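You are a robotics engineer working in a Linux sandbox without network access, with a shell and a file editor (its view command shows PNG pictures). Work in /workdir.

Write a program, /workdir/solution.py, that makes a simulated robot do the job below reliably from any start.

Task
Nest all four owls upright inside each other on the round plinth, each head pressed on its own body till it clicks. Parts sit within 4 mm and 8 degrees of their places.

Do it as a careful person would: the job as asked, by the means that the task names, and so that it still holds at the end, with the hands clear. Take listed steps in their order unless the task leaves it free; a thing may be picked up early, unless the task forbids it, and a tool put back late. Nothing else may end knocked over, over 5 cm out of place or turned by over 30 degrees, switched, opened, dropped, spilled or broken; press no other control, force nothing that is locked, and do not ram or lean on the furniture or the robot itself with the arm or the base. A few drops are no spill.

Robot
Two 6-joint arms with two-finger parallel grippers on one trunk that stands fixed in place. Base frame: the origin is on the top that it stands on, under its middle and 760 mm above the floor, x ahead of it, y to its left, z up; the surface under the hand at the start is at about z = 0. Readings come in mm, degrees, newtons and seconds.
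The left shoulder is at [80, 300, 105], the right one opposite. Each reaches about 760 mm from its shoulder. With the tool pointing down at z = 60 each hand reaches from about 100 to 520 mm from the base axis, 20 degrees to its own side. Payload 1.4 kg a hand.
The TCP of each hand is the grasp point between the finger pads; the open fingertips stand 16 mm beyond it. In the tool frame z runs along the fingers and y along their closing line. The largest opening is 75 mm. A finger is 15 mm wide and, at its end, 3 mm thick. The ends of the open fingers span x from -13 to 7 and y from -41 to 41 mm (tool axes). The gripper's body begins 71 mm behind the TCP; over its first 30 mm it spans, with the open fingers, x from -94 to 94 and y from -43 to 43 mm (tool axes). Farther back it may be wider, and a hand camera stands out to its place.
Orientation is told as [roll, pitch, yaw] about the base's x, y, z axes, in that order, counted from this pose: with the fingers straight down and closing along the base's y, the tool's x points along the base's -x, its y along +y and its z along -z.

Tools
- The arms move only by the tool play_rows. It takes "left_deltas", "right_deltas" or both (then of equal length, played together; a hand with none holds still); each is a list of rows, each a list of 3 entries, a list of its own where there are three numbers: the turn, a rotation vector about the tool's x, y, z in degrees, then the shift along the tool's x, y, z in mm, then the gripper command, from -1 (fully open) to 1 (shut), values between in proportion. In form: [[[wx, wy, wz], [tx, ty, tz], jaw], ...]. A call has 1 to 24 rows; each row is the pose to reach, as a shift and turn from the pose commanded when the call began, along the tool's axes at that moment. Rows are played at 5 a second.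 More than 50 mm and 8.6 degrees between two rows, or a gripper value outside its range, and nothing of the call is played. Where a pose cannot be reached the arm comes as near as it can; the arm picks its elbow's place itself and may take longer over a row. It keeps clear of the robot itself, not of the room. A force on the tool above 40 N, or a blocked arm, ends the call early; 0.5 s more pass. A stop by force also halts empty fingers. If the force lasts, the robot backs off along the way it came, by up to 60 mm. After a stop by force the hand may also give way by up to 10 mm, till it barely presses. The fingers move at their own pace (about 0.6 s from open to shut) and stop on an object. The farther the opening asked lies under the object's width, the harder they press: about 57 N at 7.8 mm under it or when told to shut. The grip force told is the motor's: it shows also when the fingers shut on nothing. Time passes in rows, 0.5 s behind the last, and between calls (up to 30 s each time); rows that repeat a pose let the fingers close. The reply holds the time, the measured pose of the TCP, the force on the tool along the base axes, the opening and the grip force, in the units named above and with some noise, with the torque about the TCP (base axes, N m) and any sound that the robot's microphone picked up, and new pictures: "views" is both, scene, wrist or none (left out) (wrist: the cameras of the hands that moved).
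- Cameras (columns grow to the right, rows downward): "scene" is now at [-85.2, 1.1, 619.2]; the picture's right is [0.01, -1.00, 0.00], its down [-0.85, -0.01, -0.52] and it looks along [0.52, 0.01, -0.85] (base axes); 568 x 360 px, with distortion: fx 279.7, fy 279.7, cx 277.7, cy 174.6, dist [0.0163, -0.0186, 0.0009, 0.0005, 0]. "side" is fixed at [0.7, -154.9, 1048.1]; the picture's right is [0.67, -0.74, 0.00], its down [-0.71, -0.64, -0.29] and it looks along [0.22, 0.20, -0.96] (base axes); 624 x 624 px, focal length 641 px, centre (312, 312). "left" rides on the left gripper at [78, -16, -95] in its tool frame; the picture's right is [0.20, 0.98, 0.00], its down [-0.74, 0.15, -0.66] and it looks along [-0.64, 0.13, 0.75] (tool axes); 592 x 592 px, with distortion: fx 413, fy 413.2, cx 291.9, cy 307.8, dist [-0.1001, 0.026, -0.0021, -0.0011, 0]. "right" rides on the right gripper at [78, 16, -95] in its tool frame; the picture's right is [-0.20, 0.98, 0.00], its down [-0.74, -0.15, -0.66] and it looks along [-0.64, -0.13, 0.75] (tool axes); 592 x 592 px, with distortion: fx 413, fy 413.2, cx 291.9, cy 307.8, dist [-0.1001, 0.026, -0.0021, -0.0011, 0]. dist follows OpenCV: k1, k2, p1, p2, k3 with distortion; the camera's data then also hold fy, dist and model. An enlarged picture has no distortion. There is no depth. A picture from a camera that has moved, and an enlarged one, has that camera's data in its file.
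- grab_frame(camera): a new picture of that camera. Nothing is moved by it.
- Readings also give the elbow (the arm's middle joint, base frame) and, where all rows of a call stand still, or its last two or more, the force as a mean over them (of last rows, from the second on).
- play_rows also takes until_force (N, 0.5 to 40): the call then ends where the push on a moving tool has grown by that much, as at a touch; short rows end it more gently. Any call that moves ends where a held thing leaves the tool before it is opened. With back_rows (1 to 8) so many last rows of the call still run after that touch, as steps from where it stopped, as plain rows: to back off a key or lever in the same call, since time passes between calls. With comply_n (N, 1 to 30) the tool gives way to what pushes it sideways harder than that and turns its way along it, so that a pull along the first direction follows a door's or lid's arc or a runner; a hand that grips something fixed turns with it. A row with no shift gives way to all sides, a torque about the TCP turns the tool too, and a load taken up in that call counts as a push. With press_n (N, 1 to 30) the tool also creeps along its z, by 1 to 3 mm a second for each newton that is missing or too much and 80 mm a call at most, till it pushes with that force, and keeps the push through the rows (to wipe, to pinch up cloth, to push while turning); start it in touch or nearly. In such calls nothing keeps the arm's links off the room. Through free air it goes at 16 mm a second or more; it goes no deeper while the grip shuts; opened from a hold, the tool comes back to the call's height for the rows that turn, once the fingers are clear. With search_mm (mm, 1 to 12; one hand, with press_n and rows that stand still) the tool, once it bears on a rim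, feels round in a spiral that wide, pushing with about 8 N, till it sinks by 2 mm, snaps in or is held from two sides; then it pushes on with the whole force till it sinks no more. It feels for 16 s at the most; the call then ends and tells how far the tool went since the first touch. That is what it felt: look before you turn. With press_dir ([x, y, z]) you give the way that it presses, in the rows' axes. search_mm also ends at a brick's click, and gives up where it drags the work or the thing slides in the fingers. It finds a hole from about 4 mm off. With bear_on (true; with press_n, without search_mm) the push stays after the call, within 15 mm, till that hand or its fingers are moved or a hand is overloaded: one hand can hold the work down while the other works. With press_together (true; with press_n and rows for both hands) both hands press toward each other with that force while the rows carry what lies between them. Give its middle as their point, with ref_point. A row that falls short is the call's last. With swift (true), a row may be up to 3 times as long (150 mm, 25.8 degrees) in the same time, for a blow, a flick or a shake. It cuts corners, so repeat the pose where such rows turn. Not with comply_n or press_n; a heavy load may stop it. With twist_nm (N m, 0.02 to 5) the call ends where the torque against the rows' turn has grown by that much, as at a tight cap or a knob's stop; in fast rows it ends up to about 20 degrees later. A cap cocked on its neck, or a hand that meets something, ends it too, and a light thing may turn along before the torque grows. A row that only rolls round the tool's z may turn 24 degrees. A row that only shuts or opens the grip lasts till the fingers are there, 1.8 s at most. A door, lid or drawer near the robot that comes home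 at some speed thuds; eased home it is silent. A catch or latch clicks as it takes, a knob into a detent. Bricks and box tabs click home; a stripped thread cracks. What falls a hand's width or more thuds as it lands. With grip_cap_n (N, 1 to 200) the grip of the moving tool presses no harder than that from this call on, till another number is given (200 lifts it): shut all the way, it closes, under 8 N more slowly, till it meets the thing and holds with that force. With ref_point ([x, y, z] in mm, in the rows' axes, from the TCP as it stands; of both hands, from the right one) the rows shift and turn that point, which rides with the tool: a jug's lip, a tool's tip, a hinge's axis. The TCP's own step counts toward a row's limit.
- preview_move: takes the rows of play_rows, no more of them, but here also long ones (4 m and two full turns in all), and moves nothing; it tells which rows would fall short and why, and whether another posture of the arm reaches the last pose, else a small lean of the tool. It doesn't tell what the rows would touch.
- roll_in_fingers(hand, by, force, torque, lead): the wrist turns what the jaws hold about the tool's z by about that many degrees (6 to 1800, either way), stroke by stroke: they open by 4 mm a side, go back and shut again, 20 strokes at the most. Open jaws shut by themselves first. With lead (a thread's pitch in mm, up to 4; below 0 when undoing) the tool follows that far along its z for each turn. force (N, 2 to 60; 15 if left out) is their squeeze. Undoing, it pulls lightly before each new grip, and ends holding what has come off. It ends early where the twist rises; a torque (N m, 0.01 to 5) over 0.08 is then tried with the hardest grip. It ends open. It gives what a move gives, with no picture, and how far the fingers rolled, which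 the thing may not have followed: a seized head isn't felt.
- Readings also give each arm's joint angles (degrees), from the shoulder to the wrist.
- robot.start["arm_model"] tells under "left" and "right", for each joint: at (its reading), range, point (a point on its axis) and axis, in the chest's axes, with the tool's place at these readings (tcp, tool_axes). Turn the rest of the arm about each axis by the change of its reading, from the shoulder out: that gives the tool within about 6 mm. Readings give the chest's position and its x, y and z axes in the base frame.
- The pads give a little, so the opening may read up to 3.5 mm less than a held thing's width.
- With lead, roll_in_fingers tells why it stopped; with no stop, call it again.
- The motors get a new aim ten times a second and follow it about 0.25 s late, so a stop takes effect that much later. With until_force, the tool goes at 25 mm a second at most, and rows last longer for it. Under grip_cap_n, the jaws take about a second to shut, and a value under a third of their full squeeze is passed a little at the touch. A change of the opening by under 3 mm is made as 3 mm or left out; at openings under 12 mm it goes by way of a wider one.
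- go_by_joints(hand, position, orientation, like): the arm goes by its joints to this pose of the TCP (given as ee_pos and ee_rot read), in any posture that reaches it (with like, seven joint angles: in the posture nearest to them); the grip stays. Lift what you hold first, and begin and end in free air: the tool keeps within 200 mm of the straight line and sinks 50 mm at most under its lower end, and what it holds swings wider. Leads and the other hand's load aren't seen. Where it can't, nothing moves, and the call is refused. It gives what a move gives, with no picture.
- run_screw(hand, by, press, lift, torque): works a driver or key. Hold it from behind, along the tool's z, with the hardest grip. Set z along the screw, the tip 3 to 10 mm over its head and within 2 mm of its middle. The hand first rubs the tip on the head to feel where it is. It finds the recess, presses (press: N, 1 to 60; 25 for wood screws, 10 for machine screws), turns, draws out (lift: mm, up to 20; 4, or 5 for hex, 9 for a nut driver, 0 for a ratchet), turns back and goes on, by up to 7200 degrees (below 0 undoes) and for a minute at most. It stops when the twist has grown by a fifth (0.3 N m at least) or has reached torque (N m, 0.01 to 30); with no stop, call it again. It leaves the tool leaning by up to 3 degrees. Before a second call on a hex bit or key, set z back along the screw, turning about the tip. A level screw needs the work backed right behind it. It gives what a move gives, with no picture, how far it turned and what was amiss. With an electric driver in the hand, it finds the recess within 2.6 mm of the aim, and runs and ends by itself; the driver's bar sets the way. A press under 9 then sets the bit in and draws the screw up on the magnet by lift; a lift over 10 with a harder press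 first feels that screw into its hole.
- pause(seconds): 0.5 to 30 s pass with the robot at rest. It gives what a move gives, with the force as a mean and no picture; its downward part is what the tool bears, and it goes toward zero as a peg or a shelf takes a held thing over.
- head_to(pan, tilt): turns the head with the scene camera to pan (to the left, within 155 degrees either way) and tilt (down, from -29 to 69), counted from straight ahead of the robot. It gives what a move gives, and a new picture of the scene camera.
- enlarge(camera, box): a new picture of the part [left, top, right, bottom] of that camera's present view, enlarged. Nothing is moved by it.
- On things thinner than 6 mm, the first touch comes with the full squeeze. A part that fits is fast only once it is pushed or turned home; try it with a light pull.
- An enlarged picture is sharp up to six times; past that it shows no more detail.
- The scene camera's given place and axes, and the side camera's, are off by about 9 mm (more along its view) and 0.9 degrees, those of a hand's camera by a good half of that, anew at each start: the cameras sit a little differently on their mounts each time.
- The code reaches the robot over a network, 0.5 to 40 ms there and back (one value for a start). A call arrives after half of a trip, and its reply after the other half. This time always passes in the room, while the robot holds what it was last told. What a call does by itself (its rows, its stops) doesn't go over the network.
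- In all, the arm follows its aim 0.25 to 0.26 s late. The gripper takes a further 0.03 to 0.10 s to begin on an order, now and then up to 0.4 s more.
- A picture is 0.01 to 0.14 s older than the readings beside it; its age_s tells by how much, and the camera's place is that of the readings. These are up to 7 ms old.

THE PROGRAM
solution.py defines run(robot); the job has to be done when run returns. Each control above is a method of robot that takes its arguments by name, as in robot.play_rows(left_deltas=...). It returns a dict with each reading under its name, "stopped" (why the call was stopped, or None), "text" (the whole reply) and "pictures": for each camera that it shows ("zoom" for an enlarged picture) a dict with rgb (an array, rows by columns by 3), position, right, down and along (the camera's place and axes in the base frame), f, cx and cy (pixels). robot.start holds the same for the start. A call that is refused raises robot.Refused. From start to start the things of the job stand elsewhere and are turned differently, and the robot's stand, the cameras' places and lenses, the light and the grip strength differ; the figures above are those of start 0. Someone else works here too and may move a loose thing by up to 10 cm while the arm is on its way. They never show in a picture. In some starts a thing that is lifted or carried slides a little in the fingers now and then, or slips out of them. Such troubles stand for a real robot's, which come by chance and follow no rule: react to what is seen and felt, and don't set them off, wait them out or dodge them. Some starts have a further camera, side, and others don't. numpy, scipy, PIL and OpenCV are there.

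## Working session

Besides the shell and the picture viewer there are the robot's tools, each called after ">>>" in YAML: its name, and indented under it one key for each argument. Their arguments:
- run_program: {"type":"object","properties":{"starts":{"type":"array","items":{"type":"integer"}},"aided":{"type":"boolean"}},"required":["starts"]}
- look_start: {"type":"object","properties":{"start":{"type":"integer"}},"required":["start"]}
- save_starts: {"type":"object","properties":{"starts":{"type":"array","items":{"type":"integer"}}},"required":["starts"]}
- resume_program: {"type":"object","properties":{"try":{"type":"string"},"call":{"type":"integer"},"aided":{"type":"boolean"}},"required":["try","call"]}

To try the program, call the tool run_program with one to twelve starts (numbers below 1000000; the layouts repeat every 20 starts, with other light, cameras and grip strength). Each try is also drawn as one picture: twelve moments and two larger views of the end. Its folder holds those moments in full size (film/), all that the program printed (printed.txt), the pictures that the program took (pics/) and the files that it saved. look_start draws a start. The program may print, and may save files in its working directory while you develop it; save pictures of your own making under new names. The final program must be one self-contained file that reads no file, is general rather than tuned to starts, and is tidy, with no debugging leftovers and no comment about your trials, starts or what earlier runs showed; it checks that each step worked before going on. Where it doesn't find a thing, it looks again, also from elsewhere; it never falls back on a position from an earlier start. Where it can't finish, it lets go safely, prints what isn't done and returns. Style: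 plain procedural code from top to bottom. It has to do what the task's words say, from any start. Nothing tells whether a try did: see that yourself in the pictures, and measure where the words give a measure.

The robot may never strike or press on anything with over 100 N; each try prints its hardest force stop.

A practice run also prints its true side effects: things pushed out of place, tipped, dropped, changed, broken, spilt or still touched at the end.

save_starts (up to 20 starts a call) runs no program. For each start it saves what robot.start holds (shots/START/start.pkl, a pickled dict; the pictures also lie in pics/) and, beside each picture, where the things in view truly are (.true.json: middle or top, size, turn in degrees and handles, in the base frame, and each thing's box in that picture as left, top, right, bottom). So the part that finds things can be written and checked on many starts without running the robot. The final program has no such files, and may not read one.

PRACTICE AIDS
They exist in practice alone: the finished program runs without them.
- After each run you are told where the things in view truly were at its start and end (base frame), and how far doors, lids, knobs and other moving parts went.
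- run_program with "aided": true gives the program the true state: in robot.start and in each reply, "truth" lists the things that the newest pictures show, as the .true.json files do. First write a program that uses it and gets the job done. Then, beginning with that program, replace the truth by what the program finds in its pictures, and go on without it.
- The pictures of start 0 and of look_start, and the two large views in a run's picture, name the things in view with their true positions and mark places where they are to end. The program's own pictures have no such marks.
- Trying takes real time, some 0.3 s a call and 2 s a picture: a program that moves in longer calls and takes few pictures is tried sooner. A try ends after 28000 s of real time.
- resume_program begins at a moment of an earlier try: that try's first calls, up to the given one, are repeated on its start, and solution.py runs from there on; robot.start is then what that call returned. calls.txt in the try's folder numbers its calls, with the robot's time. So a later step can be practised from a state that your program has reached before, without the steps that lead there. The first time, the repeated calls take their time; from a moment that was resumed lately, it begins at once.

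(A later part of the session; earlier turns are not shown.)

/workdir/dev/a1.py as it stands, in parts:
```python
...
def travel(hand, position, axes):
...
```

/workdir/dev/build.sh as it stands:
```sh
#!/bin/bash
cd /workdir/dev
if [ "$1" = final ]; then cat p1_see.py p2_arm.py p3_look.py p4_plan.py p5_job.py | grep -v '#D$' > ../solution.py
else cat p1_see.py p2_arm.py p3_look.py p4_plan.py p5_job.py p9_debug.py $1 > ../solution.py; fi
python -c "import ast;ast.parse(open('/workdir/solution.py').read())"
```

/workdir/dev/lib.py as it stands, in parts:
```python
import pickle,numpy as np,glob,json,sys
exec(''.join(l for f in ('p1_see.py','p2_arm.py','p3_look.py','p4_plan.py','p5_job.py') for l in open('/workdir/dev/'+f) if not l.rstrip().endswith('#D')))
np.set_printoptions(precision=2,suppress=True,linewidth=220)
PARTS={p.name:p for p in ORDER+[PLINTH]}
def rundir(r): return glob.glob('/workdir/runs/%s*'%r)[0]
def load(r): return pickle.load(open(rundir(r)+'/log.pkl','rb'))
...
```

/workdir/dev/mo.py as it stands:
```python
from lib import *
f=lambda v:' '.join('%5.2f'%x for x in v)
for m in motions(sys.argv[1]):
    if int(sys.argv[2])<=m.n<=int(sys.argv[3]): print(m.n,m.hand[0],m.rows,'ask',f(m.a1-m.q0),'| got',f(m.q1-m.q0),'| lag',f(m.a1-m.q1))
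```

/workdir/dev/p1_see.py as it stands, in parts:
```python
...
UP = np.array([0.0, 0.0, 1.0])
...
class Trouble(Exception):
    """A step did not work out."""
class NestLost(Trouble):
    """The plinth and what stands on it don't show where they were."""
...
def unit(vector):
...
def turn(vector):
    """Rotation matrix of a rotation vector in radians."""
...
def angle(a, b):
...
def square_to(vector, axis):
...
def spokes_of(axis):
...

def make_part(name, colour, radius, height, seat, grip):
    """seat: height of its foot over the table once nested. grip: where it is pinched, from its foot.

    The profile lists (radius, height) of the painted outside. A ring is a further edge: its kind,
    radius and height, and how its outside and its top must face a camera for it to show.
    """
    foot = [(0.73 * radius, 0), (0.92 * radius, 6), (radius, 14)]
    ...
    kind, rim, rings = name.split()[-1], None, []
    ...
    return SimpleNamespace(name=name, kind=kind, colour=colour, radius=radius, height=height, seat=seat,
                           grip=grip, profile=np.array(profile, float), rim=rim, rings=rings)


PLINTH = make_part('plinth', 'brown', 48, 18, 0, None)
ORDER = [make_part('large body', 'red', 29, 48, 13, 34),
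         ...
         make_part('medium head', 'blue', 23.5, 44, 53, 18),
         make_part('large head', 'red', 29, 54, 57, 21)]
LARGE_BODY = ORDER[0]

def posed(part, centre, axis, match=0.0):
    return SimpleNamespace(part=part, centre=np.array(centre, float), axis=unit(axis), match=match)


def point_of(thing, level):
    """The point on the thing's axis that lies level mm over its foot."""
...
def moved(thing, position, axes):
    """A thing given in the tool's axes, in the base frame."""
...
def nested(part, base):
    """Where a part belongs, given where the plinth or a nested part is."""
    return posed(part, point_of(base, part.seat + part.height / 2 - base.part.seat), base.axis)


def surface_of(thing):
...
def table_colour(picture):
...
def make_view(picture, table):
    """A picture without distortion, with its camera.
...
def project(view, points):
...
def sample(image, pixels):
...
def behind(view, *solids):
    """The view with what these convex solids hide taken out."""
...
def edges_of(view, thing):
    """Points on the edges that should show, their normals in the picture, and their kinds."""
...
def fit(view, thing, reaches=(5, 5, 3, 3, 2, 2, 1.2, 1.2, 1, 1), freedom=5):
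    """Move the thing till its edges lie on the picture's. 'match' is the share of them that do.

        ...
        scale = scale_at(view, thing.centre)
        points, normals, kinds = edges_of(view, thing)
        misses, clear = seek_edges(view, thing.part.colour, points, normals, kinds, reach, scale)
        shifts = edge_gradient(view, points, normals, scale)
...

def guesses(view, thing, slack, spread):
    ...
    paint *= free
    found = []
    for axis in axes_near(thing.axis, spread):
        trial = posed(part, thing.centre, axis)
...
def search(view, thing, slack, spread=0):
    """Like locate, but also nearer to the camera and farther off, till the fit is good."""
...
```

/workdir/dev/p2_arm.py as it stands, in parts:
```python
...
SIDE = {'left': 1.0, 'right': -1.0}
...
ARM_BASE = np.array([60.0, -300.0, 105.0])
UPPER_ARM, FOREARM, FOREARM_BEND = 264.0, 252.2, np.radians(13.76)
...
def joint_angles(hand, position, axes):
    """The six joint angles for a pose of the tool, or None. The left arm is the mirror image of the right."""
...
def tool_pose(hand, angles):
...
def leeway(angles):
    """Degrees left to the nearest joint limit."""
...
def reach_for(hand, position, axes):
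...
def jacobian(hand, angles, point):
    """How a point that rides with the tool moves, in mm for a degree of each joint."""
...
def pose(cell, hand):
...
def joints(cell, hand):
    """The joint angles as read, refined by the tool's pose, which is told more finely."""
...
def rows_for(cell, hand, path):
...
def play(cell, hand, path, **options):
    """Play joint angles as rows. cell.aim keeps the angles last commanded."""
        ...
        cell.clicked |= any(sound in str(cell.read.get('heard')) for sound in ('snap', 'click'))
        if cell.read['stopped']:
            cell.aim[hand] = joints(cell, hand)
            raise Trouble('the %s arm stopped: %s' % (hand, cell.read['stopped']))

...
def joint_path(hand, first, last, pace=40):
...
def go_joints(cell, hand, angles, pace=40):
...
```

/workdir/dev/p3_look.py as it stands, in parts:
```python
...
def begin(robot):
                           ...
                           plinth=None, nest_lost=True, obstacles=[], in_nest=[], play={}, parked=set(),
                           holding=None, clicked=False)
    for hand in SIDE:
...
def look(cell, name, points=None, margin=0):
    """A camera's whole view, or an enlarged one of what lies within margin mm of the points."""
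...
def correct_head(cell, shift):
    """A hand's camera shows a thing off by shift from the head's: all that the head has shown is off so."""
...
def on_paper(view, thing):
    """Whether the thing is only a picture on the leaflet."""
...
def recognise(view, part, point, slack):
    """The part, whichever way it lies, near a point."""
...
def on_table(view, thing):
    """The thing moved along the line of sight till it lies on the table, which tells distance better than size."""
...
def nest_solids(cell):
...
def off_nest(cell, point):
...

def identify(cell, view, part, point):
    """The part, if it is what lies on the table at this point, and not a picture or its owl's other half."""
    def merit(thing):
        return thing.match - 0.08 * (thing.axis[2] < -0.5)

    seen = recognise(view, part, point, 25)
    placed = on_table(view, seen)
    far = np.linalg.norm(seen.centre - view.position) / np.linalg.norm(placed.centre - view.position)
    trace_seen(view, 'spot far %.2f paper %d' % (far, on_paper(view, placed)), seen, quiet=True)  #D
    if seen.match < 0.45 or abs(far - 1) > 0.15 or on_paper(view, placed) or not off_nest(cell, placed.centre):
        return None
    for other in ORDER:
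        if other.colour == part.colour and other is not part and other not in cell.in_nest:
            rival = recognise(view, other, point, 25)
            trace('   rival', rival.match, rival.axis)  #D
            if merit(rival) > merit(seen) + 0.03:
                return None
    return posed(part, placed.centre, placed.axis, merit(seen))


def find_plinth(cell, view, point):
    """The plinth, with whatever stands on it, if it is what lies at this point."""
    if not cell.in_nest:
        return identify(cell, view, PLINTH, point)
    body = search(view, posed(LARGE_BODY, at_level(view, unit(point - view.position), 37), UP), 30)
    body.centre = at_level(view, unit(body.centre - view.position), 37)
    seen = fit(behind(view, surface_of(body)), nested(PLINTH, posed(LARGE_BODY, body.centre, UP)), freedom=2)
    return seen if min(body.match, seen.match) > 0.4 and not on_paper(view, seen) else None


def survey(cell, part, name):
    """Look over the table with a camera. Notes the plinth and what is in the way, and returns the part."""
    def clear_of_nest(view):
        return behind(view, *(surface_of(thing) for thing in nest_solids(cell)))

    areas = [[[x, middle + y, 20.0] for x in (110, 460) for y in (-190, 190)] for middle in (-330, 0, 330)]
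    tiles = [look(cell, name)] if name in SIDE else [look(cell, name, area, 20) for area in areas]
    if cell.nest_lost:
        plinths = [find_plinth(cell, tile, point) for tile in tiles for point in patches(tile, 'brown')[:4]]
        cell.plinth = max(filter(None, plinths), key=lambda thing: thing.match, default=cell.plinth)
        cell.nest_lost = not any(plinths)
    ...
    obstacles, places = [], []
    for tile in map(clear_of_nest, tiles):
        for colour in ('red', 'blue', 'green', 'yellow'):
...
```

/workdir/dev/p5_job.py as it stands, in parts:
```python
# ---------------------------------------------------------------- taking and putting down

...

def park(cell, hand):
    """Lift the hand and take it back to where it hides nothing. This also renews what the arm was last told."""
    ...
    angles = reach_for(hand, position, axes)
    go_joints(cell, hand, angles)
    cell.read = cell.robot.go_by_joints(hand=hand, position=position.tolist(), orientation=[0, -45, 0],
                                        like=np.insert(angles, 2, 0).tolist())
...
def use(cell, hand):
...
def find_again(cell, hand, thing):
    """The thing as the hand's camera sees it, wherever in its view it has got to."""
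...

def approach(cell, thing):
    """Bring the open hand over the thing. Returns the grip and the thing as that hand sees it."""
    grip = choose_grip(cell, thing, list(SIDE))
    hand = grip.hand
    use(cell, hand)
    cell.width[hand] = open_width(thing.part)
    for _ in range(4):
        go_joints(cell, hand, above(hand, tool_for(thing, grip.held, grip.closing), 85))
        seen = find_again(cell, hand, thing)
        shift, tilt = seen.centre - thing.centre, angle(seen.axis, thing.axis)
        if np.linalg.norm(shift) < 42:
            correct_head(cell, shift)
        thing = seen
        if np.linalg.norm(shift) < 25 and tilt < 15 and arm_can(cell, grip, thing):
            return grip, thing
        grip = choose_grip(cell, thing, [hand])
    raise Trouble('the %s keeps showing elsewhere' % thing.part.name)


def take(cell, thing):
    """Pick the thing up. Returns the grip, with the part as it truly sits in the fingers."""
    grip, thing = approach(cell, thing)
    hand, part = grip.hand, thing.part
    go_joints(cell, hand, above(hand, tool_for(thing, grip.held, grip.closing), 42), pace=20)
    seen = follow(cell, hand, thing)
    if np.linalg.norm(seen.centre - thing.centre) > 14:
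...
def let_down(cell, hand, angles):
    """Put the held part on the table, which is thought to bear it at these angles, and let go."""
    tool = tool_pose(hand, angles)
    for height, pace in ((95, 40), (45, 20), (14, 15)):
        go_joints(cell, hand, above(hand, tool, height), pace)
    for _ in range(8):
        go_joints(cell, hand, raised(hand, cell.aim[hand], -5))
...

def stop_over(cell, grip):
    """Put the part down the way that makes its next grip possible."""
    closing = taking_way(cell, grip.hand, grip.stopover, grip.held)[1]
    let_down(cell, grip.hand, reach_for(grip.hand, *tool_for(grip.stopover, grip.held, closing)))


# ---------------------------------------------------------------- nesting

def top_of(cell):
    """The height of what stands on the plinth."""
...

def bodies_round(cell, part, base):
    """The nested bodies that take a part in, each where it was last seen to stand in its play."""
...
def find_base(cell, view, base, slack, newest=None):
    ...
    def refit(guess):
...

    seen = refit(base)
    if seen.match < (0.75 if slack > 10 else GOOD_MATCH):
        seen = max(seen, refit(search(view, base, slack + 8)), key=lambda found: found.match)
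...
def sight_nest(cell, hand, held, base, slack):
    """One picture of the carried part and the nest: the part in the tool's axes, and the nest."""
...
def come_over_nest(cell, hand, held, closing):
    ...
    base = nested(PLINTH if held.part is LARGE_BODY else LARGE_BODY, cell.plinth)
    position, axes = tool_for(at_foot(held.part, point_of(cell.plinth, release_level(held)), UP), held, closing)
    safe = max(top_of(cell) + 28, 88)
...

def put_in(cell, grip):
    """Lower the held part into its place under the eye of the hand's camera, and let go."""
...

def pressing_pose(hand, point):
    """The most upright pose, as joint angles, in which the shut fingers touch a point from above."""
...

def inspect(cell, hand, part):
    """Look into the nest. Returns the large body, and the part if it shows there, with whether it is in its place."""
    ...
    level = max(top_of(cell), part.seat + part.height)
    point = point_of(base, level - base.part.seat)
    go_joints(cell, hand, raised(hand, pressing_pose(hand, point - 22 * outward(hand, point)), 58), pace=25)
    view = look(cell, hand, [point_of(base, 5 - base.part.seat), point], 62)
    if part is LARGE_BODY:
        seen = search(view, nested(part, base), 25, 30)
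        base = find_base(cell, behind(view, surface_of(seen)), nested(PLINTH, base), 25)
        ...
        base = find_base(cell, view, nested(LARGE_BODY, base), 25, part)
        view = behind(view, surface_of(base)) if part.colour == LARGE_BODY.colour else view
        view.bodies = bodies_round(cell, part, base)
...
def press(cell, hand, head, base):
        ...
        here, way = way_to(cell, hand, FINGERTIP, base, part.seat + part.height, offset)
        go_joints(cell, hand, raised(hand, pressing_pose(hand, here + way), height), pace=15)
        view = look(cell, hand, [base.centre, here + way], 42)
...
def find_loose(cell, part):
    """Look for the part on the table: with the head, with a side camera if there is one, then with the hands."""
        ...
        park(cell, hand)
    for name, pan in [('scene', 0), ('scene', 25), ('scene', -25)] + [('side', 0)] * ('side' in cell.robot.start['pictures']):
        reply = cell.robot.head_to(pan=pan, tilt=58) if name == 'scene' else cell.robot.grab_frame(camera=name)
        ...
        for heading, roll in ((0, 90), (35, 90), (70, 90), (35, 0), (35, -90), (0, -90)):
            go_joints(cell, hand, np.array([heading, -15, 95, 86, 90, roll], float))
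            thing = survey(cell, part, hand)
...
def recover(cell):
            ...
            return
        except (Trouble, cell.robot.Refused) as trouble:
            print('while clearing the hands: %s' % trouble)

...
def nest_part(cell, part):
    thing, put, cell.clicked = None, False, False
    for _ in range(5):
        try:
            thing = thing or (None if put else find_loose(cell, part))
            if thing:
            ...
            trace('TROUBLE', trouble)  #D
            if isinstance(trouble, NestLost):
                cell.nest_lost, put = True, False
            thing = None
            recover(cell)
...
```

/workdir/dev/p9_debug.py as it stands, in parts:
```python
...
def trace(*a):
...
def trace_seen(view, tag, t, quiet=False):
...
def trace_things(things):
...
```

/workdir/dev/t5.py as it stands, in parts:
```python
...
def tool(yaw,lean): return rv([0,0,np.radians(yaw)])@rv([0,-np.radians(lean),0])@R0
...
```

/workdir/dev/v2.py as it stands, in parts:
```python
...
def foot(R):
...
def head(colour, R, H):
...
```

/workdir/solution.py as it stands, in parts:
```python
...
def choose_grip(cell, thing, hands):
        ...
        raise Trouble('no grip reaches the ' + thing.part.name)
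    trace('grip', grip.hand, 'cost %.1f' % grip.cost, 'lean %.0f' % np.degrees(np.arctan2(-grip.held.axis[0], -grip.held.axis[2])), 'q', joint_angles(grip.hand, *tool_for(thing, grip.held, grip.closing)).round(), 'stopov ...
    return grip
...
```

```bash
cd /workdir/runs && awk '$1>128 && $1<192' 016_start1/trace.txt | cut -c1-250 | head -24; python ../dev/mo.py 016_start1 136 152 | cut -c1-180; python ../dev/mont.py /tmp/w/m.png 3 0.62 016_start10/v564.jpg 016_start10/v556.jpg $(ls 016_start10/v6[3-9]*.jpg | head -1)
```

```text
131    follow small body [336.6 -275.2 22.4] [-0.01 -0.01 1.00] m 0.97
136    follow small body [336.3 -275.8 22.8] [-0.01 -0.01 1.00] m 0.91
137 pinch miss [0.09 0.35 0.72]
140    follow small body [334.0 -275.8 113.6] [-0.01 -0.00 1.00] m 0.83
140 held [2.8 0.2 15.2] [-0.27 -0.00 -0.96] open 34.80
143    nest foot 91.4 off [-25.1 -15.7] tilt 1.5 m 0.83 0.93 base [299.7 -36.4 37.5] [0.00 -0.02]
145    nest foot 83.8 off [1.4 3.1] tilt 5.9 m 0.82 0.93 base [300.4 -36.2 38.4] [0.00 -0.03]
153 steer to 64 by [-1.1 -3.3 -19.8] miss [-0.16 -0.09 0.83]
154    nest foot 64.0 off [0.64 -0.81] tilt 2.3 m 0.84 0.94 base [300.1 -36.4 37.9] [0.00 -0.02]
156 steer to 56.82 by [-0.3 0.6 -7.2] miss [0.09 0.17 -0.21]
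157    nest foot 57.6 off [0.55 -0.57] tilt 1.4 m 0.85 0.93 base [299.8 -36.5 37.4] [0.00 -0.02]
158 steer to 48.82 by [-0.2 0.3 -8.7] miss [0.12 -0.17 0.89]
159    nest foot 48.0 off [0.23 -0.18] tilt 0.5 m 0.82 0.91 base [299.8 -36.5 37.3] [0.00 -0.02]
164    inspect seated 1 foot 21.0 off [0.01 -0.06] tilt 0.0 m 1.00 0.92 base [299.3 -36.3 38.5] [-0.00 -0.02]
164    play medium body [0.05 -0.55 -0.01] 0.95
164    play small body [0.01 -0.06 -0.00] 0.83
164 ===== baby 133.20
172    spot far 0.99 paper 0 baby [240.8 -321.2 31.3] [-0.01 0.01 1.00] m 0.79
172   thing baby [244.0 -324.0 26.0] tilt 1 m 0.79 true [240.0, -321.0, 30.0] 0
172   thing plinth [299.0 -36.0 9.0] tilt 0 m 0.00 true [300.0, -40.0, 9.0] 0
173 grip right cost -0.7 lean 12 q [-8.0 -20.0 139.0 49.0 95.0 22.0] stopover None
175    again baby [242.0 -322.9 29.1] [-0.02 0.02 1.00] m 0.98
178    follow baby [241.2 -322.0 29.1] [-0.02 0.02 1.00] m 0.99
182    follow baby [240.8 -322.3 28.4] [-0.03 0.02 1.00] m 0.94
136 r 3 ask -0.32  8.25  3.45 -5.11  1.04  0.73 | got -0.07  7.64  3.27 -4.63  0.72  0.65 | lag -0.25  0.61  0.18 -0.48  0.32  0.09
138 r 1 ask -0.77  1.28  1.76 -2.66  0.01  0.21 | got -0.59  0.69  1.43 -2.06 -0.13 -0.00 | lag -0.19  0.59  0.33 -0.60  0.14  0.22
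139 r 1 ask -0.37  1.19  0.66 -1.19  0.28  0.43 | got -0.19  0.62  0.51 -0.86  0.10  0.11 | lag -0.19  0.56  0.16 -0.33  0.18  0.32
140 r 1 ask  0.40  0.76  4.20 -4.83 -0.09  0.49 | got  0.24  0.13  3.87 -4.46 -0.01  0.22 | lag  0.16  0.62  0.33 -0.38 -0.08  0.27
141 r 1 ask  0.32  1.25  0.66 -0.75 -0.17  0.54 | got  0.04  0.90  0.25 -0.38 -0.02  0.24 | lag  0.27  0.35  0.41 -0.38 -0.14  0.30
143 r 1 ask  0.11  1.75  0.16 -0.96 -0.66  0.12 | got  0.05  0.40 -0.13 -0.28 -0.17 -0.20 | lag  0.06  1.35  0.29 -0.68 -0.49  0.32
144 r 1 ask  0.02  1.61  0.12 -0.50 -0.20  0.13 | got  0.00  0.19 -0.17  0.27  0.04 -0.11 | lag  0.02  1.42  0.29 -0.77 -0.23  0.24
145 r 1 ask  0.01  1.73  0.12 -0.69 -0.49  0.09 | got -0.07  0.10 -0.10  0.08 -0.20 -0.20 | lag  0.08  1.62  0.22 -0.77 -0.29  0.29
146 r 1 ask  0.03  1.81  0.09 -0.76 -0.12  0.12 | got  0.02  0.11 -0.08  0.09  0.08 -0.03 | lag  0.01  1.70  0.17 -0.86 -0.20  0.15
147 r 1 ask  0.00  1.92  0.07 -0.88 -0.47  0.06 | got -0.13  0.36 -0.25  0.25 -0.29 -0.21 | lag  0.13  1.56  0.31 -1.13 -0.18  0.27
148 r 1 ask  0.05  1.87  0.13 -0.98 -0.07  0.11 | got  0.11  0.25 -0.25  0.29  0.04 -0.10 | lag -0.06  1.62  0.37 -1.28 -0.11  0.21
149 r 1 ask -0.02  1.99  0.15 -1.08 -0.04  0.08 | got -0.06  0.20 -0.22  0.29 -0.09 -0.01 | lag  0.03  1.80  0.37 -1.37  0.05  0.09
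150 r 1 ask  0.01  1.99  0.15 -1.27  0.02  0.04 | got -0.03  0.40 -0.41  0.48 -0.02 -0.12 | lag  0.05  1.59  0.56 -1.75  0.04  0.15
151 r 1 ask  0.02  2.00  0.22 -1.41  0.02  0.06 | got  0.13  0.33 -0.27  0.32  0.00 -0.07 | lag -0.11  1.67  0.49 -1.73  0.02  0.13
152 r 1 ask -0.04  2.02  0.20 -1.43  0.01  0.05 | got -0.05  0.26 -0.27  0.37 -0.09 -0.09 | lag  0.01  1.76  0.47 -1.80  0.10  0.14
```

View /tmp/w/m.png

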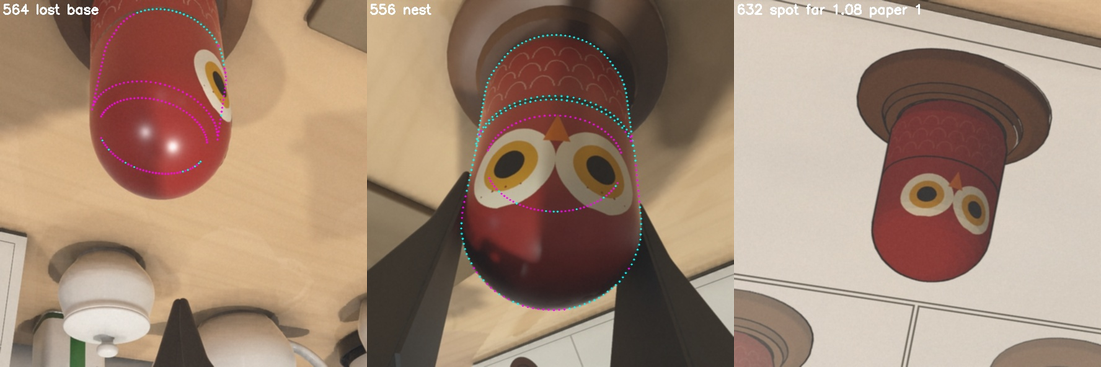

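```bash
cd /workdir/dev && sed -i "s|def rundir(r): return .*|def rundir(r): return sorted(glob.glob('/workdir/runs/%s*'%r))[0]|" lib.py && cat > /tmp/w/ed.py <<'E'
def sub(f,a,b):
    f='/workdir/dev/'+f; s=open(f).read(); assert s.count(a)==1,(f,a,s.count(a)); open(f,'w').write(s.replace(a,b))
def cut(f,a,b,new):
    f='/workdir/dev/'+f; s=open(f).read(); i=s.index(a); j=s.index(b,i) if b else len(s); open(f,'w').write(s[:i]+new+s[j:])
E
cat > p4_plan.py <<'E'
# ---------------------------------------------------------------- choosing grips

PINCH = np.array([1.0, 0.0, 12.0])          # where the fingers hold a part, in the tool's axes
FINGERTIP = np.array([5.0, 0.0, 16.0])      # where the shut fingers press
PALM = np.array([[x, y, -63] for x in np.linspace(-100, 15, 8) for y in np.linspace(-48, 48, 7)]
                + [[x, y, -63] for x in (-70, -44, -15, 15) for y in (-76, 76)]
                + [[x, y, z] for x in (-100, 60, 102) for y in (-44, -22, 0, 22, 44) for z in (-72, -100, -130)], float)
LEANS = (4, 12, 18, 26, 34, 44, 54)


def outward(hand, point):
    return unit((point - ARM_BASE * [1, -SIDE[hand], 1]) * [1, 1, 0])


def held_as(part, lean, level):
    """The part in the tool's axes, pinched at a level; held upright, the tool leans forward by lean."""
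    axis = -np.array([np.sin(np.radians(lean)), 0, np.cos(np.radians(lean))])
    return posed(part, PINCH - axis * (level - part.height / 2), axis)


def lean_of(held):
    return np.degrees(np.arctan2(-held.axis[0], -held.axis[2]))


def tool_for(thing, held, closing):
    """The pose of the tool that has the held part where the thing is, with the fingers closing along closing."""
    def frame(axis, hint):
        second = unit(square_to(hint, axis))
        return np.column_stack([axis, second, np.cross(axis, second)])
    axes = frame(thing.axis, closing) @ frame(held.axis, np.array([0, 1.0, 0])).T
    return thing.centre - axes @ held.centre, axes


def at_foot(part, foot, axis):
    return posed(part, foot + axis * part.height / 2, axis)


def finger_points(width):
    return np.array([[x, side * (width / 2 + out), z] for side in (-1, 1)
                     for z, back, thick in ((16, -5, 3), (2, -17, 5), (-12, -29, 7), (-30, -42, 12), (-50, -45, 20))
                     for x in np.linspace(back, 7, 3) for out in (0, thick)])


def open_width(part):
    return min(75, 2 * part.radius + 22)


def raised(hand, angles, height):
    """The angles with the shoulder alone turned back till the tool is higher by height."""
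    angles = angles.copy()
    for _ in range(4):
        angles[1] += height / 4 / min(jacobian(hand, angles, PINCH)[2, 1], -2)
    return angles


def above(hand, tool, height):
    """Angles for the tool lifted along its fingers' faces, or as near to that as the arm can come."""
    position, axes = tool
    way = unit(square_to(UP, axes[:, 1]))
    for straight in np.linspace(height, 0, 5):
        angles = joint_angles(hand, position + way * min(straight, 45) + UP * max(straight - 45, 0), axes)
        if leeway(angles) > 3 and own_room(angles) > 12 or straight == 0 and leeway(angles) > 0:
            return raised(hand, angles, height - straight)
    raise Trouble('a pose is out of reach')


def own_room(angles):
    """Roughly how far a hand and its camera stay from their own upper arm, the trunk and the parked other arm."""
    position, axes = tool_pose('right', angles)
    heading, bend = turn(UP * np.radians(angles[0])), np.radians(angles[1])
    shares = np.linspace(0, 1, 12)[:, None]
    upper_arm = ARM_BASE + ([20, 0, 0] + shares * UPPER_ARM * [np.sin(bend), 0, np.cos(bend)]) @ heading.T
    robot = np.vstack([upper_arm, ARM_BASE - shares * 100 * UP, shares * 300 * UP,
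                       [70, 300, 20] + shares * 100 * UP, [250, 300, 260] + shares * [-150, 0, 80]])
    return min(np.linalg.norm(robot - position - axes @ middle, axis=1).min() - radius
               for middle, radius in (([75, 17, -118], 69), ([-30, 0, -70], 98)))


def distance_to(points, thing):
    along = (points - thing.centre) @ thing.axis
    aside = np.linalg.norm(points - thing.centre - np.outer(along, thing.axis), axis=1) - thing.part.radius
    beyond = np.abs(along) - thing.part.height / 2
    return (np.hypot(np.maximum(aside, 0), np.maximum(beyond, 0)) + np.minimum(np.maximum(aside, beyond), 0)).min()


def strain(angles):
    """How near a posture is to the joints' limits and to the robot itself. Infinite if it can't be had."""
    if leeway(angles) < 3 or own_room(angles) < -8:
        return np.inf
    return (max(0, 18 - leeway(angles)) / 5) ** 2 + (max(0, 28 - own_room(angles)) / 10) ** 2


def effort(hand, tool, width, obstacles, floor):
    """How awkward a pose is: strained, twisted, or close to other things. Infinite if it can't be had."""
    angles = joint_angles(hand, *tool)
    cost = strain(angles)
    if cost == np.inf:
        return cost
    fingers, palm = (tool[0] + shape @ tool[1].T for shape in (finger_points(width), PALM))
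    room = min([min(distance_to(fingers, thing), distance_to(palm, thing) - 4) for thing in obstacles], default=99)
    if min(fingers[:, 2].min(), palm[:, 2].min()) < floor + 1 or room < -2:
        return np.inf
    return cost + (angles[5] / 50) ** 2 + ((angles[4] - 90) / 25) ** 2 + (max(0, 14 - room) / 4) ** 2


def best_way(cost_of, axis):
    """The least awkward way round an axis for the fingers to close along, as (effort, closing)."""
    return min(((cost_of(way), way) for way in spokes_of(axis)[::4]), key=lambda pair: pair[0])


def taking_effort(cell, hand, thing, held, closing):
    floor = min(surface_of(thing)[:, 2].min(), point_of(cell.plinth, 8)[2])
    obstacles = cell.obstacles + [cell.plinth] + nest_solids(cell)
    return effort(hand, tool_for(thing, held, closing), open_width(thing.part), obstacles, floor)


def taking_way(cell, hand, thing, held):
    return best_way(lambda way: taking_effort(cell, hand, thing, held, way), thing.axis)


def top_of(cell):
    """The height of what stands on the plinth."""
    return max(part.seat + part.height for part in [PLINTH] + cell.in_nest)


def release_level(held):
    """How high the foot is when the part is let go: on its seat, or as deep as the fingers can follow it."""
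    part = held.part
    if part is LARGE_BODY:
        return part.seat + 0.5
    fingers = ((finger_points(2 * part.radius) - point_of(held, 0)) @ held.axis).min()
    return max(part.seat + (3 if part.kind == 'head' else 0), LARGE_BODY.seat + LARGE_BODY.height + 2 - fingers)


def nesting_pose(cell, held, closing):
    return tool_for(at_foot(held.part, point_of(cell.plinth, release_level(held)), UP), held, closing)


def nesting_way(cell, hand, held):
    def cost_of(way):
        position, axes = nesting_pose(cell, held, way)
        cost = effort(hand, (position, axes), 2 * held.part.radius + 8, cell.obstacles, 0)
        if cost == np.inf:
            return cost
        backed = joint_angles(hand, position + 25 * unit(square_to(axes[:, 0], UP)), axes)
        return cost + min(strain(backed), 20) / 2
    return best_way(cost_of, UP)


def make_grip(cell, cost, hand, held, closing, stopover=None):
    """Grips like one that has failed count as more awkward."""
    cost += 5 * sum(other == hand and abs(lean - lean_of(held)) < 5 for other, lean in cell.tried)
    return SimpleNamespace(cost=cost, hand=hand, held=held, closing=closing, stopover=stopover)


def direct_grips(cell, thing):
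    """Grips with which the thing can go straight into the nest."""
    found = []
    for hand in SIDE:
        for lean in (lean for lean in LEANS if lean <= thing.part.steepest):
            held = held_as(thing.part, lean, thing.part.grip)
            cost, closing = taking_way(cell, hand, thing, held)
            if cost < np.inf:
                cost += nesting_way(cell, hand, held)[0] + ((lean - 18) / 16) ** 2 - SIDE[hand] * thing.centre[1] / 300
                found.append(make_grip(cell, cost, hand, held, closing))
    return sorted((grip for grip in found if grip.cost < np.inf), key=lambda grip: grip.cost)


def free_places(cell):
    """A few bare and even spots of the table near the plinth, well away from the other parts."""
    camera, things = cell.cameras['scene'], cell.obstacles + [cell.plinth]

    def merit(place):
        around = sample(camera.image, project(camera, place + np.array([8, 20, 32, 60])[:, None, None] * spokes_of(UP)))
        bare = np.mean(np.abs(around[..., 1:]).max(-1) < 0.09)
        room = min(np.linalg.norm((thing.centre - place)[:2]) - thing.part.radius for thing in things)
        return (100 * bare - 80 * np.ptp(around[:3, :, 0]) + min(room, 85)
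                - 0.4 * max(0, np.linalg.norm(place - cell.plinth.centre) - 150))

    found = []
    spots = [np.array([x, y, 0.0]) + cell.plinth.centre * [1, 1, 0]
             for x in range(-120, 41, 20) for y in range(-240, 241, 20)]
    for place in sorted(spots, key=merit, reverse=True):
        if len(found) < 5 and all(np.linalg.norm(place - other) > 60 for other in found):
            found.append(place)
    return [(place, (merit(found[0]) - merit(place)) / 8) for place in found]


def as_put_down(held, stopover):
    """The hold by which to plan putting down. A part that is stood up may come down tilted, and rights itself."""
    if stopover.axis[2] < 0.5:
        return held
    return held_as(held.part, np.clip(lean_of(held), -40, 40), (PINCH - point_of(held, 0)) @ held.axis)


def turning_grips(cell, thing):
    """Grips with which the thing can be put down again, upright or else lying, so that it can be taken better."""
    part, found, upright, lying = thing.part, [], [], []
    for place, drawback in free_places(cell):
        stopover = at_foot(part, place, UP)
        upright += [(8 + drawback + grip.cost, stopover) for grip in direct_grips(cell, stopover)[:1]]
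        if len(lying) < 4:
            lying += [(30 + drawback, posed(part, place + UP * part.radius, [-0.6, side, 0])) for side in (-0.8, 0.8)]
    for hand in SIDE:
        for lean in (sign * lean for lean in LEANS + (70, 90, 110, 128, 140) for sign in (1, -1)):
            held = held_as(part, lean, part.grip if abs(lean) < 60 else part.height / 2)
            cost, closing = taking_way(cell, hand, thing, held)
            if cost < np.inf:
                ways = [(later + taking_way(cell, hand, stopover, as_put_down(held, stopover))[0], stopover)
                        for later, stopover in (upright if abs(lean) < 60 else lying)]
                later, stopover = min(ways, key=lambda pair: pair[0], default=(np.inf, None))
                found.append(make_grip(cell, cost + later, hand, held, closing, stopover))
    return [grip for grip in found if grip.cost < np.inf]


def can_pass(cell, hand, path):
    """Whether the arm can pass through these angles without meeting the robot."""
    reply = cell.robot.preview_move(**{hand + '_deltas': rows_for(cell, hand, path)})
    trace('preview', reply['text'][:120]) if 'every row is in reach' not in reply['text'].lower() else None  #D
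    return 'every row is in reach' in reply['text'].lower()


def can_come_down(cell, hand, tool):
    """Whether the arm can come down to a pose, and a little nearer to its own foot."""
    nearer = joint_angles(hand, tool[0] - 6 * outward(hand, tool[0]), tool[1])
    return (min(leeway(joint_angles(hand, *tool)), leeway(nearer)) > 2
            and can_pass(cell, hand, [above(hand, tool, height) for height in (85, 40, 0)] + [nearer]))


def putting_pose(cell, grip):
    if grip.stopover is None:
        return nesting_pose(cell, grip.held, nesting_way(cell, grip.hand, grip.held)[1])
    held = as_put_down(grip.held, grip.stopover)
    return tool_for(grip.stopover, held, taking_way(cell, grip.hand, grip.stopover, held)[1])


def choose_grip(cell, thing):
    """The least awkward grip that the arm can take: a direct one if that is easy, else of any kind."""
    def first_possible(grips):
        return next((grip for grip in sorted(grips, key=lambda grip: grip.cost)
                     if can_come_down(cell, grip.hand, tool_for(thing, grip.held, grip.closing))
                     and can_come_down(cell, grip.hand, putting_pose(cell, grip))), None)

    direct = direct_grips(cell, thing)
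    grip = (first_possible([grip for grip in direct if grip.cost < 12])
            or first_possible([grip for grip in direct if grip.cost >= 12] + turning_grips(cell, thing)))
    if grip is None:
        raise Trouble('no grip reaches the ' + thing.part.name)
    trace('grip', grip.hand, 'cost %.1f' % grip.cost, 'lean %.0f' % lean_of(grip.held), 'q', joint_angles(grip.hand, *tool_for(thing, grip.held, grip.closing)).round(), joint_angles(grip.hand, *putting_pose(cell, grip)).round(), 'stopover', grip.stopover and (grip.stopover.centre, grip.stopover.axis))  #D
    return grip


E
python - <<'E'
exec(open('/tmp/w/ed.py').read())
f='p1_see.py'
sub(f,'def make_part(name, colour, radius, height, seat, grip):','def make_part(name, colour, radius, height, seat, grip=None, steepest=None):')
sub(f,'''grip: where it is pinched, from its foot.

''','''grip: where it is pinched, from its foot.
    steepest: how far the tool may lean when it nests the part, for the hand's camera still to see the nest.

''')
sub(f,"grip=grip, profile","grip=grip, steepest=steepest, profile")
cut(f,"PLINTH = make_part","def posed",'''PLINTH = make_part('plinth', 'brown', 48, 18, 0)
ORDER = [make_part('large body', 'red', 29, 48, 13, 34, 44),
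         make_part('medium body', 'blue', 23.5, 40, 17, 29, 44),
         make_part('small body', 'green', 18, 32, 21, 22, 54),
         make_part('baby', 'yellow', 12.5, 44, 25, 28, 54),
         make_part('small head', 'green', 18, 34, 49, 15, 34),
         make_part('medium head', 'blue', 23.5, 44, 53, 18, 34),
         make_part('large head', 'red', 29, 54, 57, 21, 26)]
LARGE_BODY, LARGE_HEAD = ORDER[0], ORDER[-1]
LARGE_OWL = make_part('large owl', 'red', 29, 98, 13)


''')
sub(f,'''    return posed(part, point_of(base, part.seat + part.height / 2 - base.part.seat), base.axis)''','''    return posed(part, point_of(base, part.seat + part.height / 2 - base.part.seat), base.axis, base.match)''')
sub(f,'''        points, normals, kinds = edges_of(view, thing)
        misses''','''        if not 40 < (thing.centre - view.position) @ view.axes[2] < 2000:
            return posed(thing.part, thing.centre, thing.axis)
        points, normals, kinds = edges_of(view, thing)
        misses''')
f='p2_arm.py'
sub(f,'''        if cell.read['stopped']:
            cell.aim[hand] = joints(cell, hand)
            raise Trouble('the %s arm stopped: %s' % (hand, cell.read['stopped']))''','''        if cell.read['stopped'] or 'out of reach' in cell.read['text']:
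            cell.aim[hand] = joints(cell, hand)
            raise Trouble('the %s arm stopped: %s' % (hand, cell.read['stopped'] or 'out of reach'))''')
f='p3_look.py'
sub(f,"holding=None, clicked=False)","holding=None, clicked=False, tried=[])")
cut(f,'def identify','def find_plinth','''def merit(thing):
    return thing.match - 0.08 * (thing.axis[2] < -0.5)


def identify(cell, view, part, point):
    """The part, if something of its shape and size lies on the table at this point."""
    seen = recognise(view, part, point, 25)
    placed = on_table(view, seen)
    far = np.linalg.norm(seen.centre - view.position) / np.linalg.norm(placed.centre - view.position)
    trace_seen(view, 'spot far %.2f paper %d' % (far, on_paper(view, placed)), seen, quiet=True)  #D
    if seen.match < 0.45 or abs(far - 1) > 0.15 or on_paper(view, placed) or not off_nest(cell, placed.centre):
        return None
    return placed


def clear_of_nest(cell, view):
    return behind(view, *(surface_of(thing) for thing in nest_solids(cell)))


def pick_out(cell, part, name, places):
    """Which of the places holds the part. A body must look more like one than like its owl's head."""
    rival = next((other for other in ORDER if other.colour == part.colour and other.kind == 'head' != part.kind), None)
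    found = []
    for point in places:
        view = clear_of_nest(cell, look(cell, name, [point], 58))
        thing = identify(cell, view, part, point)
        if thing:
            lead = merit(thing) - (merit(recognise(view, rival, point, 25)) if rival else 0)
            trace('   lead', lead)  #D
            if lead > 0.15 and merit(thing) > 0.75:
                return thing
            passed_over = rival and any(np.linalg.norm(thing.centre - other.centre) < 25 for other in cell.obstacles)
            found.append((lead - 0.2 * bool(passed_over), lead, thing))
    _, lead, thing = max(found, key=lambda entry: entry[0], default=(0, 0, None))
    return thing if lead > 0.1 or len(found) > 1 else None


''')
sub(f,'''    def clear_of_nest(view):
        return behind(view, *(surface_of(thing) for thing in nest_solids(cell)))

''','')
sub(f,"for tile in map(clear_of_nest, tiles):","for tile in (clear_of_nest(cell, tile) for tile in tiles):")
cut(f,'''    found = []
    for point in sorted(places''',None,'''    thing = pick_out(cell, part, name, sorted(places, key=lambda point: np.linalg.norm(point - cell.plinth.centre))[:8])
    if thing:
        cell.obstacles = [other for other in obstacles + cell.obstacles * (name in SIDE)
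                          if np.linalg.norm(other.centre - thing.centre) > part.radius + 5]
        trace_things([thing, cell.plinth])  #D
    return thing


''')
sub(f,"if not cell.in_nest or np.linalg","if not cell.in_nest or np.linalg") if False else None
f='p5_job.py'
sub(f,'''def park(cell, hand):''','''def travel(cell, hand, angles, pace=40):
    """Go by the joints, with no part of the hand sagging on the way below where it starts or ends."""
    def lowest(at):
        position, axes = tool_pose(hand, at)
        return (position + np.vstack([PALM, FINGERTIP]) @ axes.T)[:, 2].min()

    least = min(lowest(cell.aim[hand]), lowest(angles), 130)
    stages = [cell.aim[hand]] + [raised(hand, at, max(0, least - lowest(at)))
                                 for at in joint_path(hand, cell.aim[hand], angles, pace - 3)]
    play(cell, hand, [at for first, last in zip(stages, stages[1:]) for at in joint_path(hand, first, last, pace)])
    if np.linalg.norm(pose(cell, hand)[0] - tool_pose(hand, angles)[0]) > 16:
        raise Trouble('something is in the way of the %s hand' % hand)


def park(cell, hand):''')
sub(f,'''    go_joints(cell, hand, angles)
    cell.read = cell.robot.go_by''','''    travel(cell, hand, angles)
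    cell.read = cell.robot.go_by''')
cut(f,'def approach','def take','''def approach(cell, thing):
    """Bring the open hand over the thing. Returns the grip and the thing as that hand sees it."""
    grip = choose_grip(cell, thing)
    for _ in range(5):
        hand = grip.hand
        use(cell, hand)
        cell.width[hand] = open_width(thing.part)
        travel(cell, hand, above(hand, tool_for(thing, grip.held, grip.closing), 85))
        seen = find_again(cell, hand, thing)
        shift, tilt = seen.centre - thing.centre, angle(seen.axis, thing.axis)
        if np.linalg.norm(shift) < 42:
            correct_head(cell, shift)
        thing = seen
        if (np.linalg.norm(shift) < 25 and tilt < 15
                and taking_effort(cell, hand, thing, grip.held, grip.closing) < max(grip.cost, 0) + 6
                and can_come_down(cell, hand, tool_for(thing, grip.held, grip.closing))):
            return grip, thing
        grip = choose_grip(cell, thing)
    raise Trouble('the %s keeps showing elsewhere' % thing.part.name)


''')
sub(f,'''    hand, part = grip.hand, thing.part
    go_joints(cell, hand, above(hand, tool_for(thing, grip.held, grip.closing), 42)''','''    hand, part = grip.hand, thing.part
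    cell.tried.append((hand, lean_of(grip.held)))
    go_joints(cell, hand, above(hand, tool_for(thing, grip.held, grip.closing), 42)''')
sub(f,'''    for height, pace in ((95, 40), (45, 20), (14, 15)):
        go_joints(cell, hand, above(hand, tool, height), pace)
''','''    for height, pace in ((95, 40), (45, 20), (18, 15)):
        travel(cell, hand, above(hand, tool, height), pace)
''')
cut(f,'def stop_over','# ------','''def stop_over(cell, grip):
    """Put the part down the way that makes its next grip possible."""
    let_down(cell, grip.hand, reach_for(grip.hand, *putting_pose(cell, grip)))
    cell.tried.pop()


''')
cut(f,'def top_of','def bodies_round','')
sub(f,'''    seen = refit(base)
    if seen.match < (0.75''','''    if newest is LARGE_HEAD:
        owl = fit(view, nested(LARGE_OWL, base))
        owl = owl if owl.match > 0.75 else max(owl, search(view, nested(LARGE_OWL, base), slack + 8), key=merit)
        if owl.match > 0.65 and angle(owl.axis, UP) < 12:
            return nested(base.part, owl)
    seen = refit(base)
    if seen.match < (0.75''')
cut(f,'    position, axes = tool_for(at_foot(held.part, point_of(cell.plinth','def put_in','''    position, axes = nesting_pose(cell, held, closing)
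    safe = max(top_of(cell) + 28, 88)
    go_joints(cell, hand, raised(hand, cell.aim[hand], max(0, safe - point_of(moved(held, *pose(cell, hand)), 0)[2])))
    for back in (40 if base.part is PLINTH else 25, 65, 0):
        over = position + back * unit(square_to(axes[:, 0], UP)), axes
        if leeway(joint_angles(hand, *over)) < 1 or not can_pass(cell, hand, [above(hand, over, safe - release_level(held))]):
            continue
        travel(cell, hand, above(hand, over, safe - release_level(held)), pace=30)
        try:
            held, base = sight_nest(cell, hand, held, base, 30)
        except NestLost:
            continue
        correct_head(cell, nested(PLINTH, base).centre - cell.plinth.centre)
        return held, base
    raise NestLost('the plinth is not where it was')


''')
cut(f,'def pressing_pose','def inspect','''def facing_pose(hand, point, spot):
    """The most upright pose, as joint angles, that has a spot given in the tool's axes at a point."""
    poses = []
    for lean in range(11, 45, 3):
        for roll in (0, -40, 40, -80, 80):
            closing = turn(UP * np.radians(roll)) @ np.cross(UP, outward(hand, point))
            axes = tool_for(posed(PLINTH, point, UP), held_as(PLINTH, lean, 0), closing)[1]
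            angles = joint_angles(hand, point - axes @ spot, axes)
            if leeway(angles) > 6 and own_room(angles) > 20:
                poses.append((lean + abs(roll) / 4, angles))
    if not poses:
        raise Trouble('the nest is out of reach')
    return min(poses, key=lambda pair: pair[0])[1]


''')
cut(f,'''    point = point_of(base, level - base.part.seat)
    go_joints(cell, hand, raised(hand, pressing''','    if part is LARGE_BODY:\n        seen = search','''    distance = level + 15
    travel(cell, hand, facing_pose(hand, point_of(base, 50), np.array([45 - 0.35 * distance, 0, distance])), pace=25)
    view = look(cell, hand, [point_of(base, 5), point_of(base, level)], 62)
''')
sub(f,"raised(hand, pressing_pose(hand, here + way), height)","raised(hand, facing_pose(hand, here + way, FINGERTIP), height)")
sub(f,"view = behind(view, surface_of(base)) if part.colour == LARGE_BODY.colour else view","view = behind(view, surface_of(base)) if part is LARGE_HEAD else view")
sub(f,"thing, put, cell.clicked = None, False, False","thing, put, cell.clicked, cell.tried = None, False, False, []")
sub(f,"            go_joints(cell, hand, np.array([heading, -15, 95, 86, 90, roll], float))","            travel(cell, hand, np.array([heading, -15, 95, 86, 90, roll], float))")
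sub(f,'''            if isinstance(trouble, NestLost):
                cell.nest_lost, put = True, False
            thing = None''','''            cell.nest_lost |= isinstance(trouble, NestLost)
            thing = None''')
sub(f,"thing = thing or (None if put else find_loose(cell, part))","thing = thing or (None if put and not cell.nest_lost else find_loose(cell, part))")
E
./build.sh; sed -i 's/PARTS={p.name:p for p in ORDER+\[PLINTH\]}/PARTS={p.name:p for p in ORDER+[PLINTH,LARGE_OWL]}/' lib.py
cat > /tmp/w/grips.py <<'E'
import sys; sys.path.insert(0,'/workdir/dev')
from lib import *
import time
cell=SimpleNamespace(obstacles=[],in_nest=[],cameras={},tried=[])
st=pickle.load(open('/workdir/shots/2/start.pkl','rb'));cell.cameras['scene']=make_view(st['pictures']['scene'],table_colour(st['pictures']['scene']))
def show(thing,pl):
    cell.plinth=posed(PLINTH,[*pl,9],UP); t0=time.time(); cell.in_nest=ORDER[:ORDER.index(thing.part)]
    d=direct_grips(cell,thing); t=sorted(turning_grips(cell,thing),key=lambda g:g.cost) if not d or d[0].cost>12 else []
    print(thing.part.name,thing.centre.round(),thing.axis.round(1),'%.1fs'%(time.time()-t0),end=' ')
    for g in d[:1]+t[:1]: print('|',g.hand[0],'%.1f'%g.cost,'lean %.0f'%lean_of(g.held),joint_angles(g.hand,*tool_for(thing,g.held,g.closing)).round().astype(int),joint_angles(g.hand,*putting_pose(cell,g)).round().astype(int),g.stopover and (g.stopover.centre[:2].round(),'up' if g.stopover.axis[2]>.5 else 'lying'),end=' ')
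    print()
show(posed(PARTS['large head'],[155,238,31],[-.08,.15,.98]),(250,-90))
show(posed(PARTS['large head'],[142,207,31],[-.08,.15,.98]),(250,-90))
show(posed(PARTS['medium body'],[155,-230,26],[-.77,0,.64]),(250,-90))
show(posed(PARTS['small body'],[311,-241,18],[-.06,.98,.2]),(250,-140))
for name,c,pl in (('baby',[410,-222,12.5],(300,-40)),('large head',[250,100,29],(250,-90))):
    for a in range(0,360,90): show(posed(PARTS[name],c,[np.cos(np.radians(a)),np.sin(np.radians(a)),0]),pl)
    show(posed(PARTS[name],c+UP*10,-UP),pl)
E
python /tmp/w/grips.py
```

```text
large head [155. 238.  31.] [-0.1  0.2  1. ] 0.1s | l 10.1 lean 12 [ 22 -50 153  58  88  23] [64 36 64 68 91  4] None 
large head [142. 207.  31.] [-0.1  0.2  1. ] 0.1s | r 3.4 lean 26 [ 81  53  47  64  85 -24] [ 48 -12 124  42  91   3] None 
medium body [ 155. -230.   26.] [-0.8  0.   0.6] 0.1s | l 10.2 lean 44 [ 91  35  91  14 110 -54] [ 65   7 116  13  94   4] None 
small body [ 311. -241.   18.] [-0.1  1.   0.2] 2.1s | r 29.4 lean -54 [ 19  17 108  74 110 103] [-25  24 116  68  60  43] (array([ 290., -280.]), 'up') 
baby [ 410. -222.   12.] [1. 0. 0.] 2.4s | r 31.6 lean 90 [11 32 87 61 90 11] [ 67  38  79  50  97 -61] (array([300., 100.]), 'lying') 
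baby [ 410. -222.   12.] [0. 1. 0.] 0.1s | r 8.5 lean 54 [ 33  45  79  77 120 -52] [ 48 -16 144  -2  93   2] None 
baby [ 410. -222.   12.] [-1.  0.  0.] 2.2s | r 10.8 lean -54 [ 16   1 132  12  99  13] [ 25  24 116  73  66  32] (array([ 180., -140.]), 'up') 
baby [ 410. -222.   12.] [-0. -1.  0.] 0.1s | r 8.6 lean 54 [-11  30 105  53  55  76] [ 48 -16 144  -2  93   2] None 
baby [ 410. -222.   22.] [-0. -0. -1.] 2.0s 
large head [250. 100.  29.] [1. 0. 0.] 2.2s | l 11.2 lean 54 [23 35 99 75 53  4] [ 79  -6 140   7  93   3] (array([130., -30.]), 'up') 
large head [250. 100.  29.] [0. 1. 0.] 2.0s | l 12.8 lean -54 [ 53 -29 158   6  88 -46] [23 34 99 64 53 63] (array([290.,  50.]), 'up') 
large head [250. 100.  29.] [-1.  0.  0.] 2.5s | r 11.9 lean -54 [ 68  12 123   5 113  69] [ 79  20 124  72 107 -21] (array([ 150., -190.]), 'up') 
large head [250. 100.  29.] [-0. -1.  0.] 2.6s | r 15.4 lean -54 [ 73  15 120   1 102 -32] [ 79  20 124  72 107 -21] (array([ 150., -190.]), 'up') 
large head [250. 100.  39.] [-0. -0. -1.] 1.6s | r 32.8 lean -128 [ 71  10 125  -4 110  17] [  3   7 138  68  66  54] (array([ 150., -190.]), 'lying') 
```

```bash
cd /workdir/dev && python - <<'E'
exec(open('/tmp/w/ed.py').read())
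f='p5_job.py'
sub(f,'''        return (position + np.vstack([PALM, FINGERTIP]) @ axes.T)[:, 2].min()

    least = min(lowest(cell.aim[hand]), lowest(angles), 130)
    stages = [cell.aim[hand]] + [raised(hand, at, max(0, least - lowest(at)))''','''        return position[2] + np.array([(PALM @ axes[2]).min(), FINGERTIP @ axes[2]])

    least = np.minimum(np.minimum(lowest(cell.aim[hand]), lowest(angles)), 130)
    stages = [cell.aim[hand]] + [raised(hand, at, max(0, *(least - lowest(at))))''')
sub(f,"except (Trouble, cell.robot.Refused) as trouble:\n            print('%s: %s' % (part.name","except (Trouble, cell.robot.Refused) as trouble:\n            print('%s: %s' % (part.name") 
E
./build.sh; python -m pyflakes ../solution.py 2>/dev/null | head
```

```text
(no output)
```

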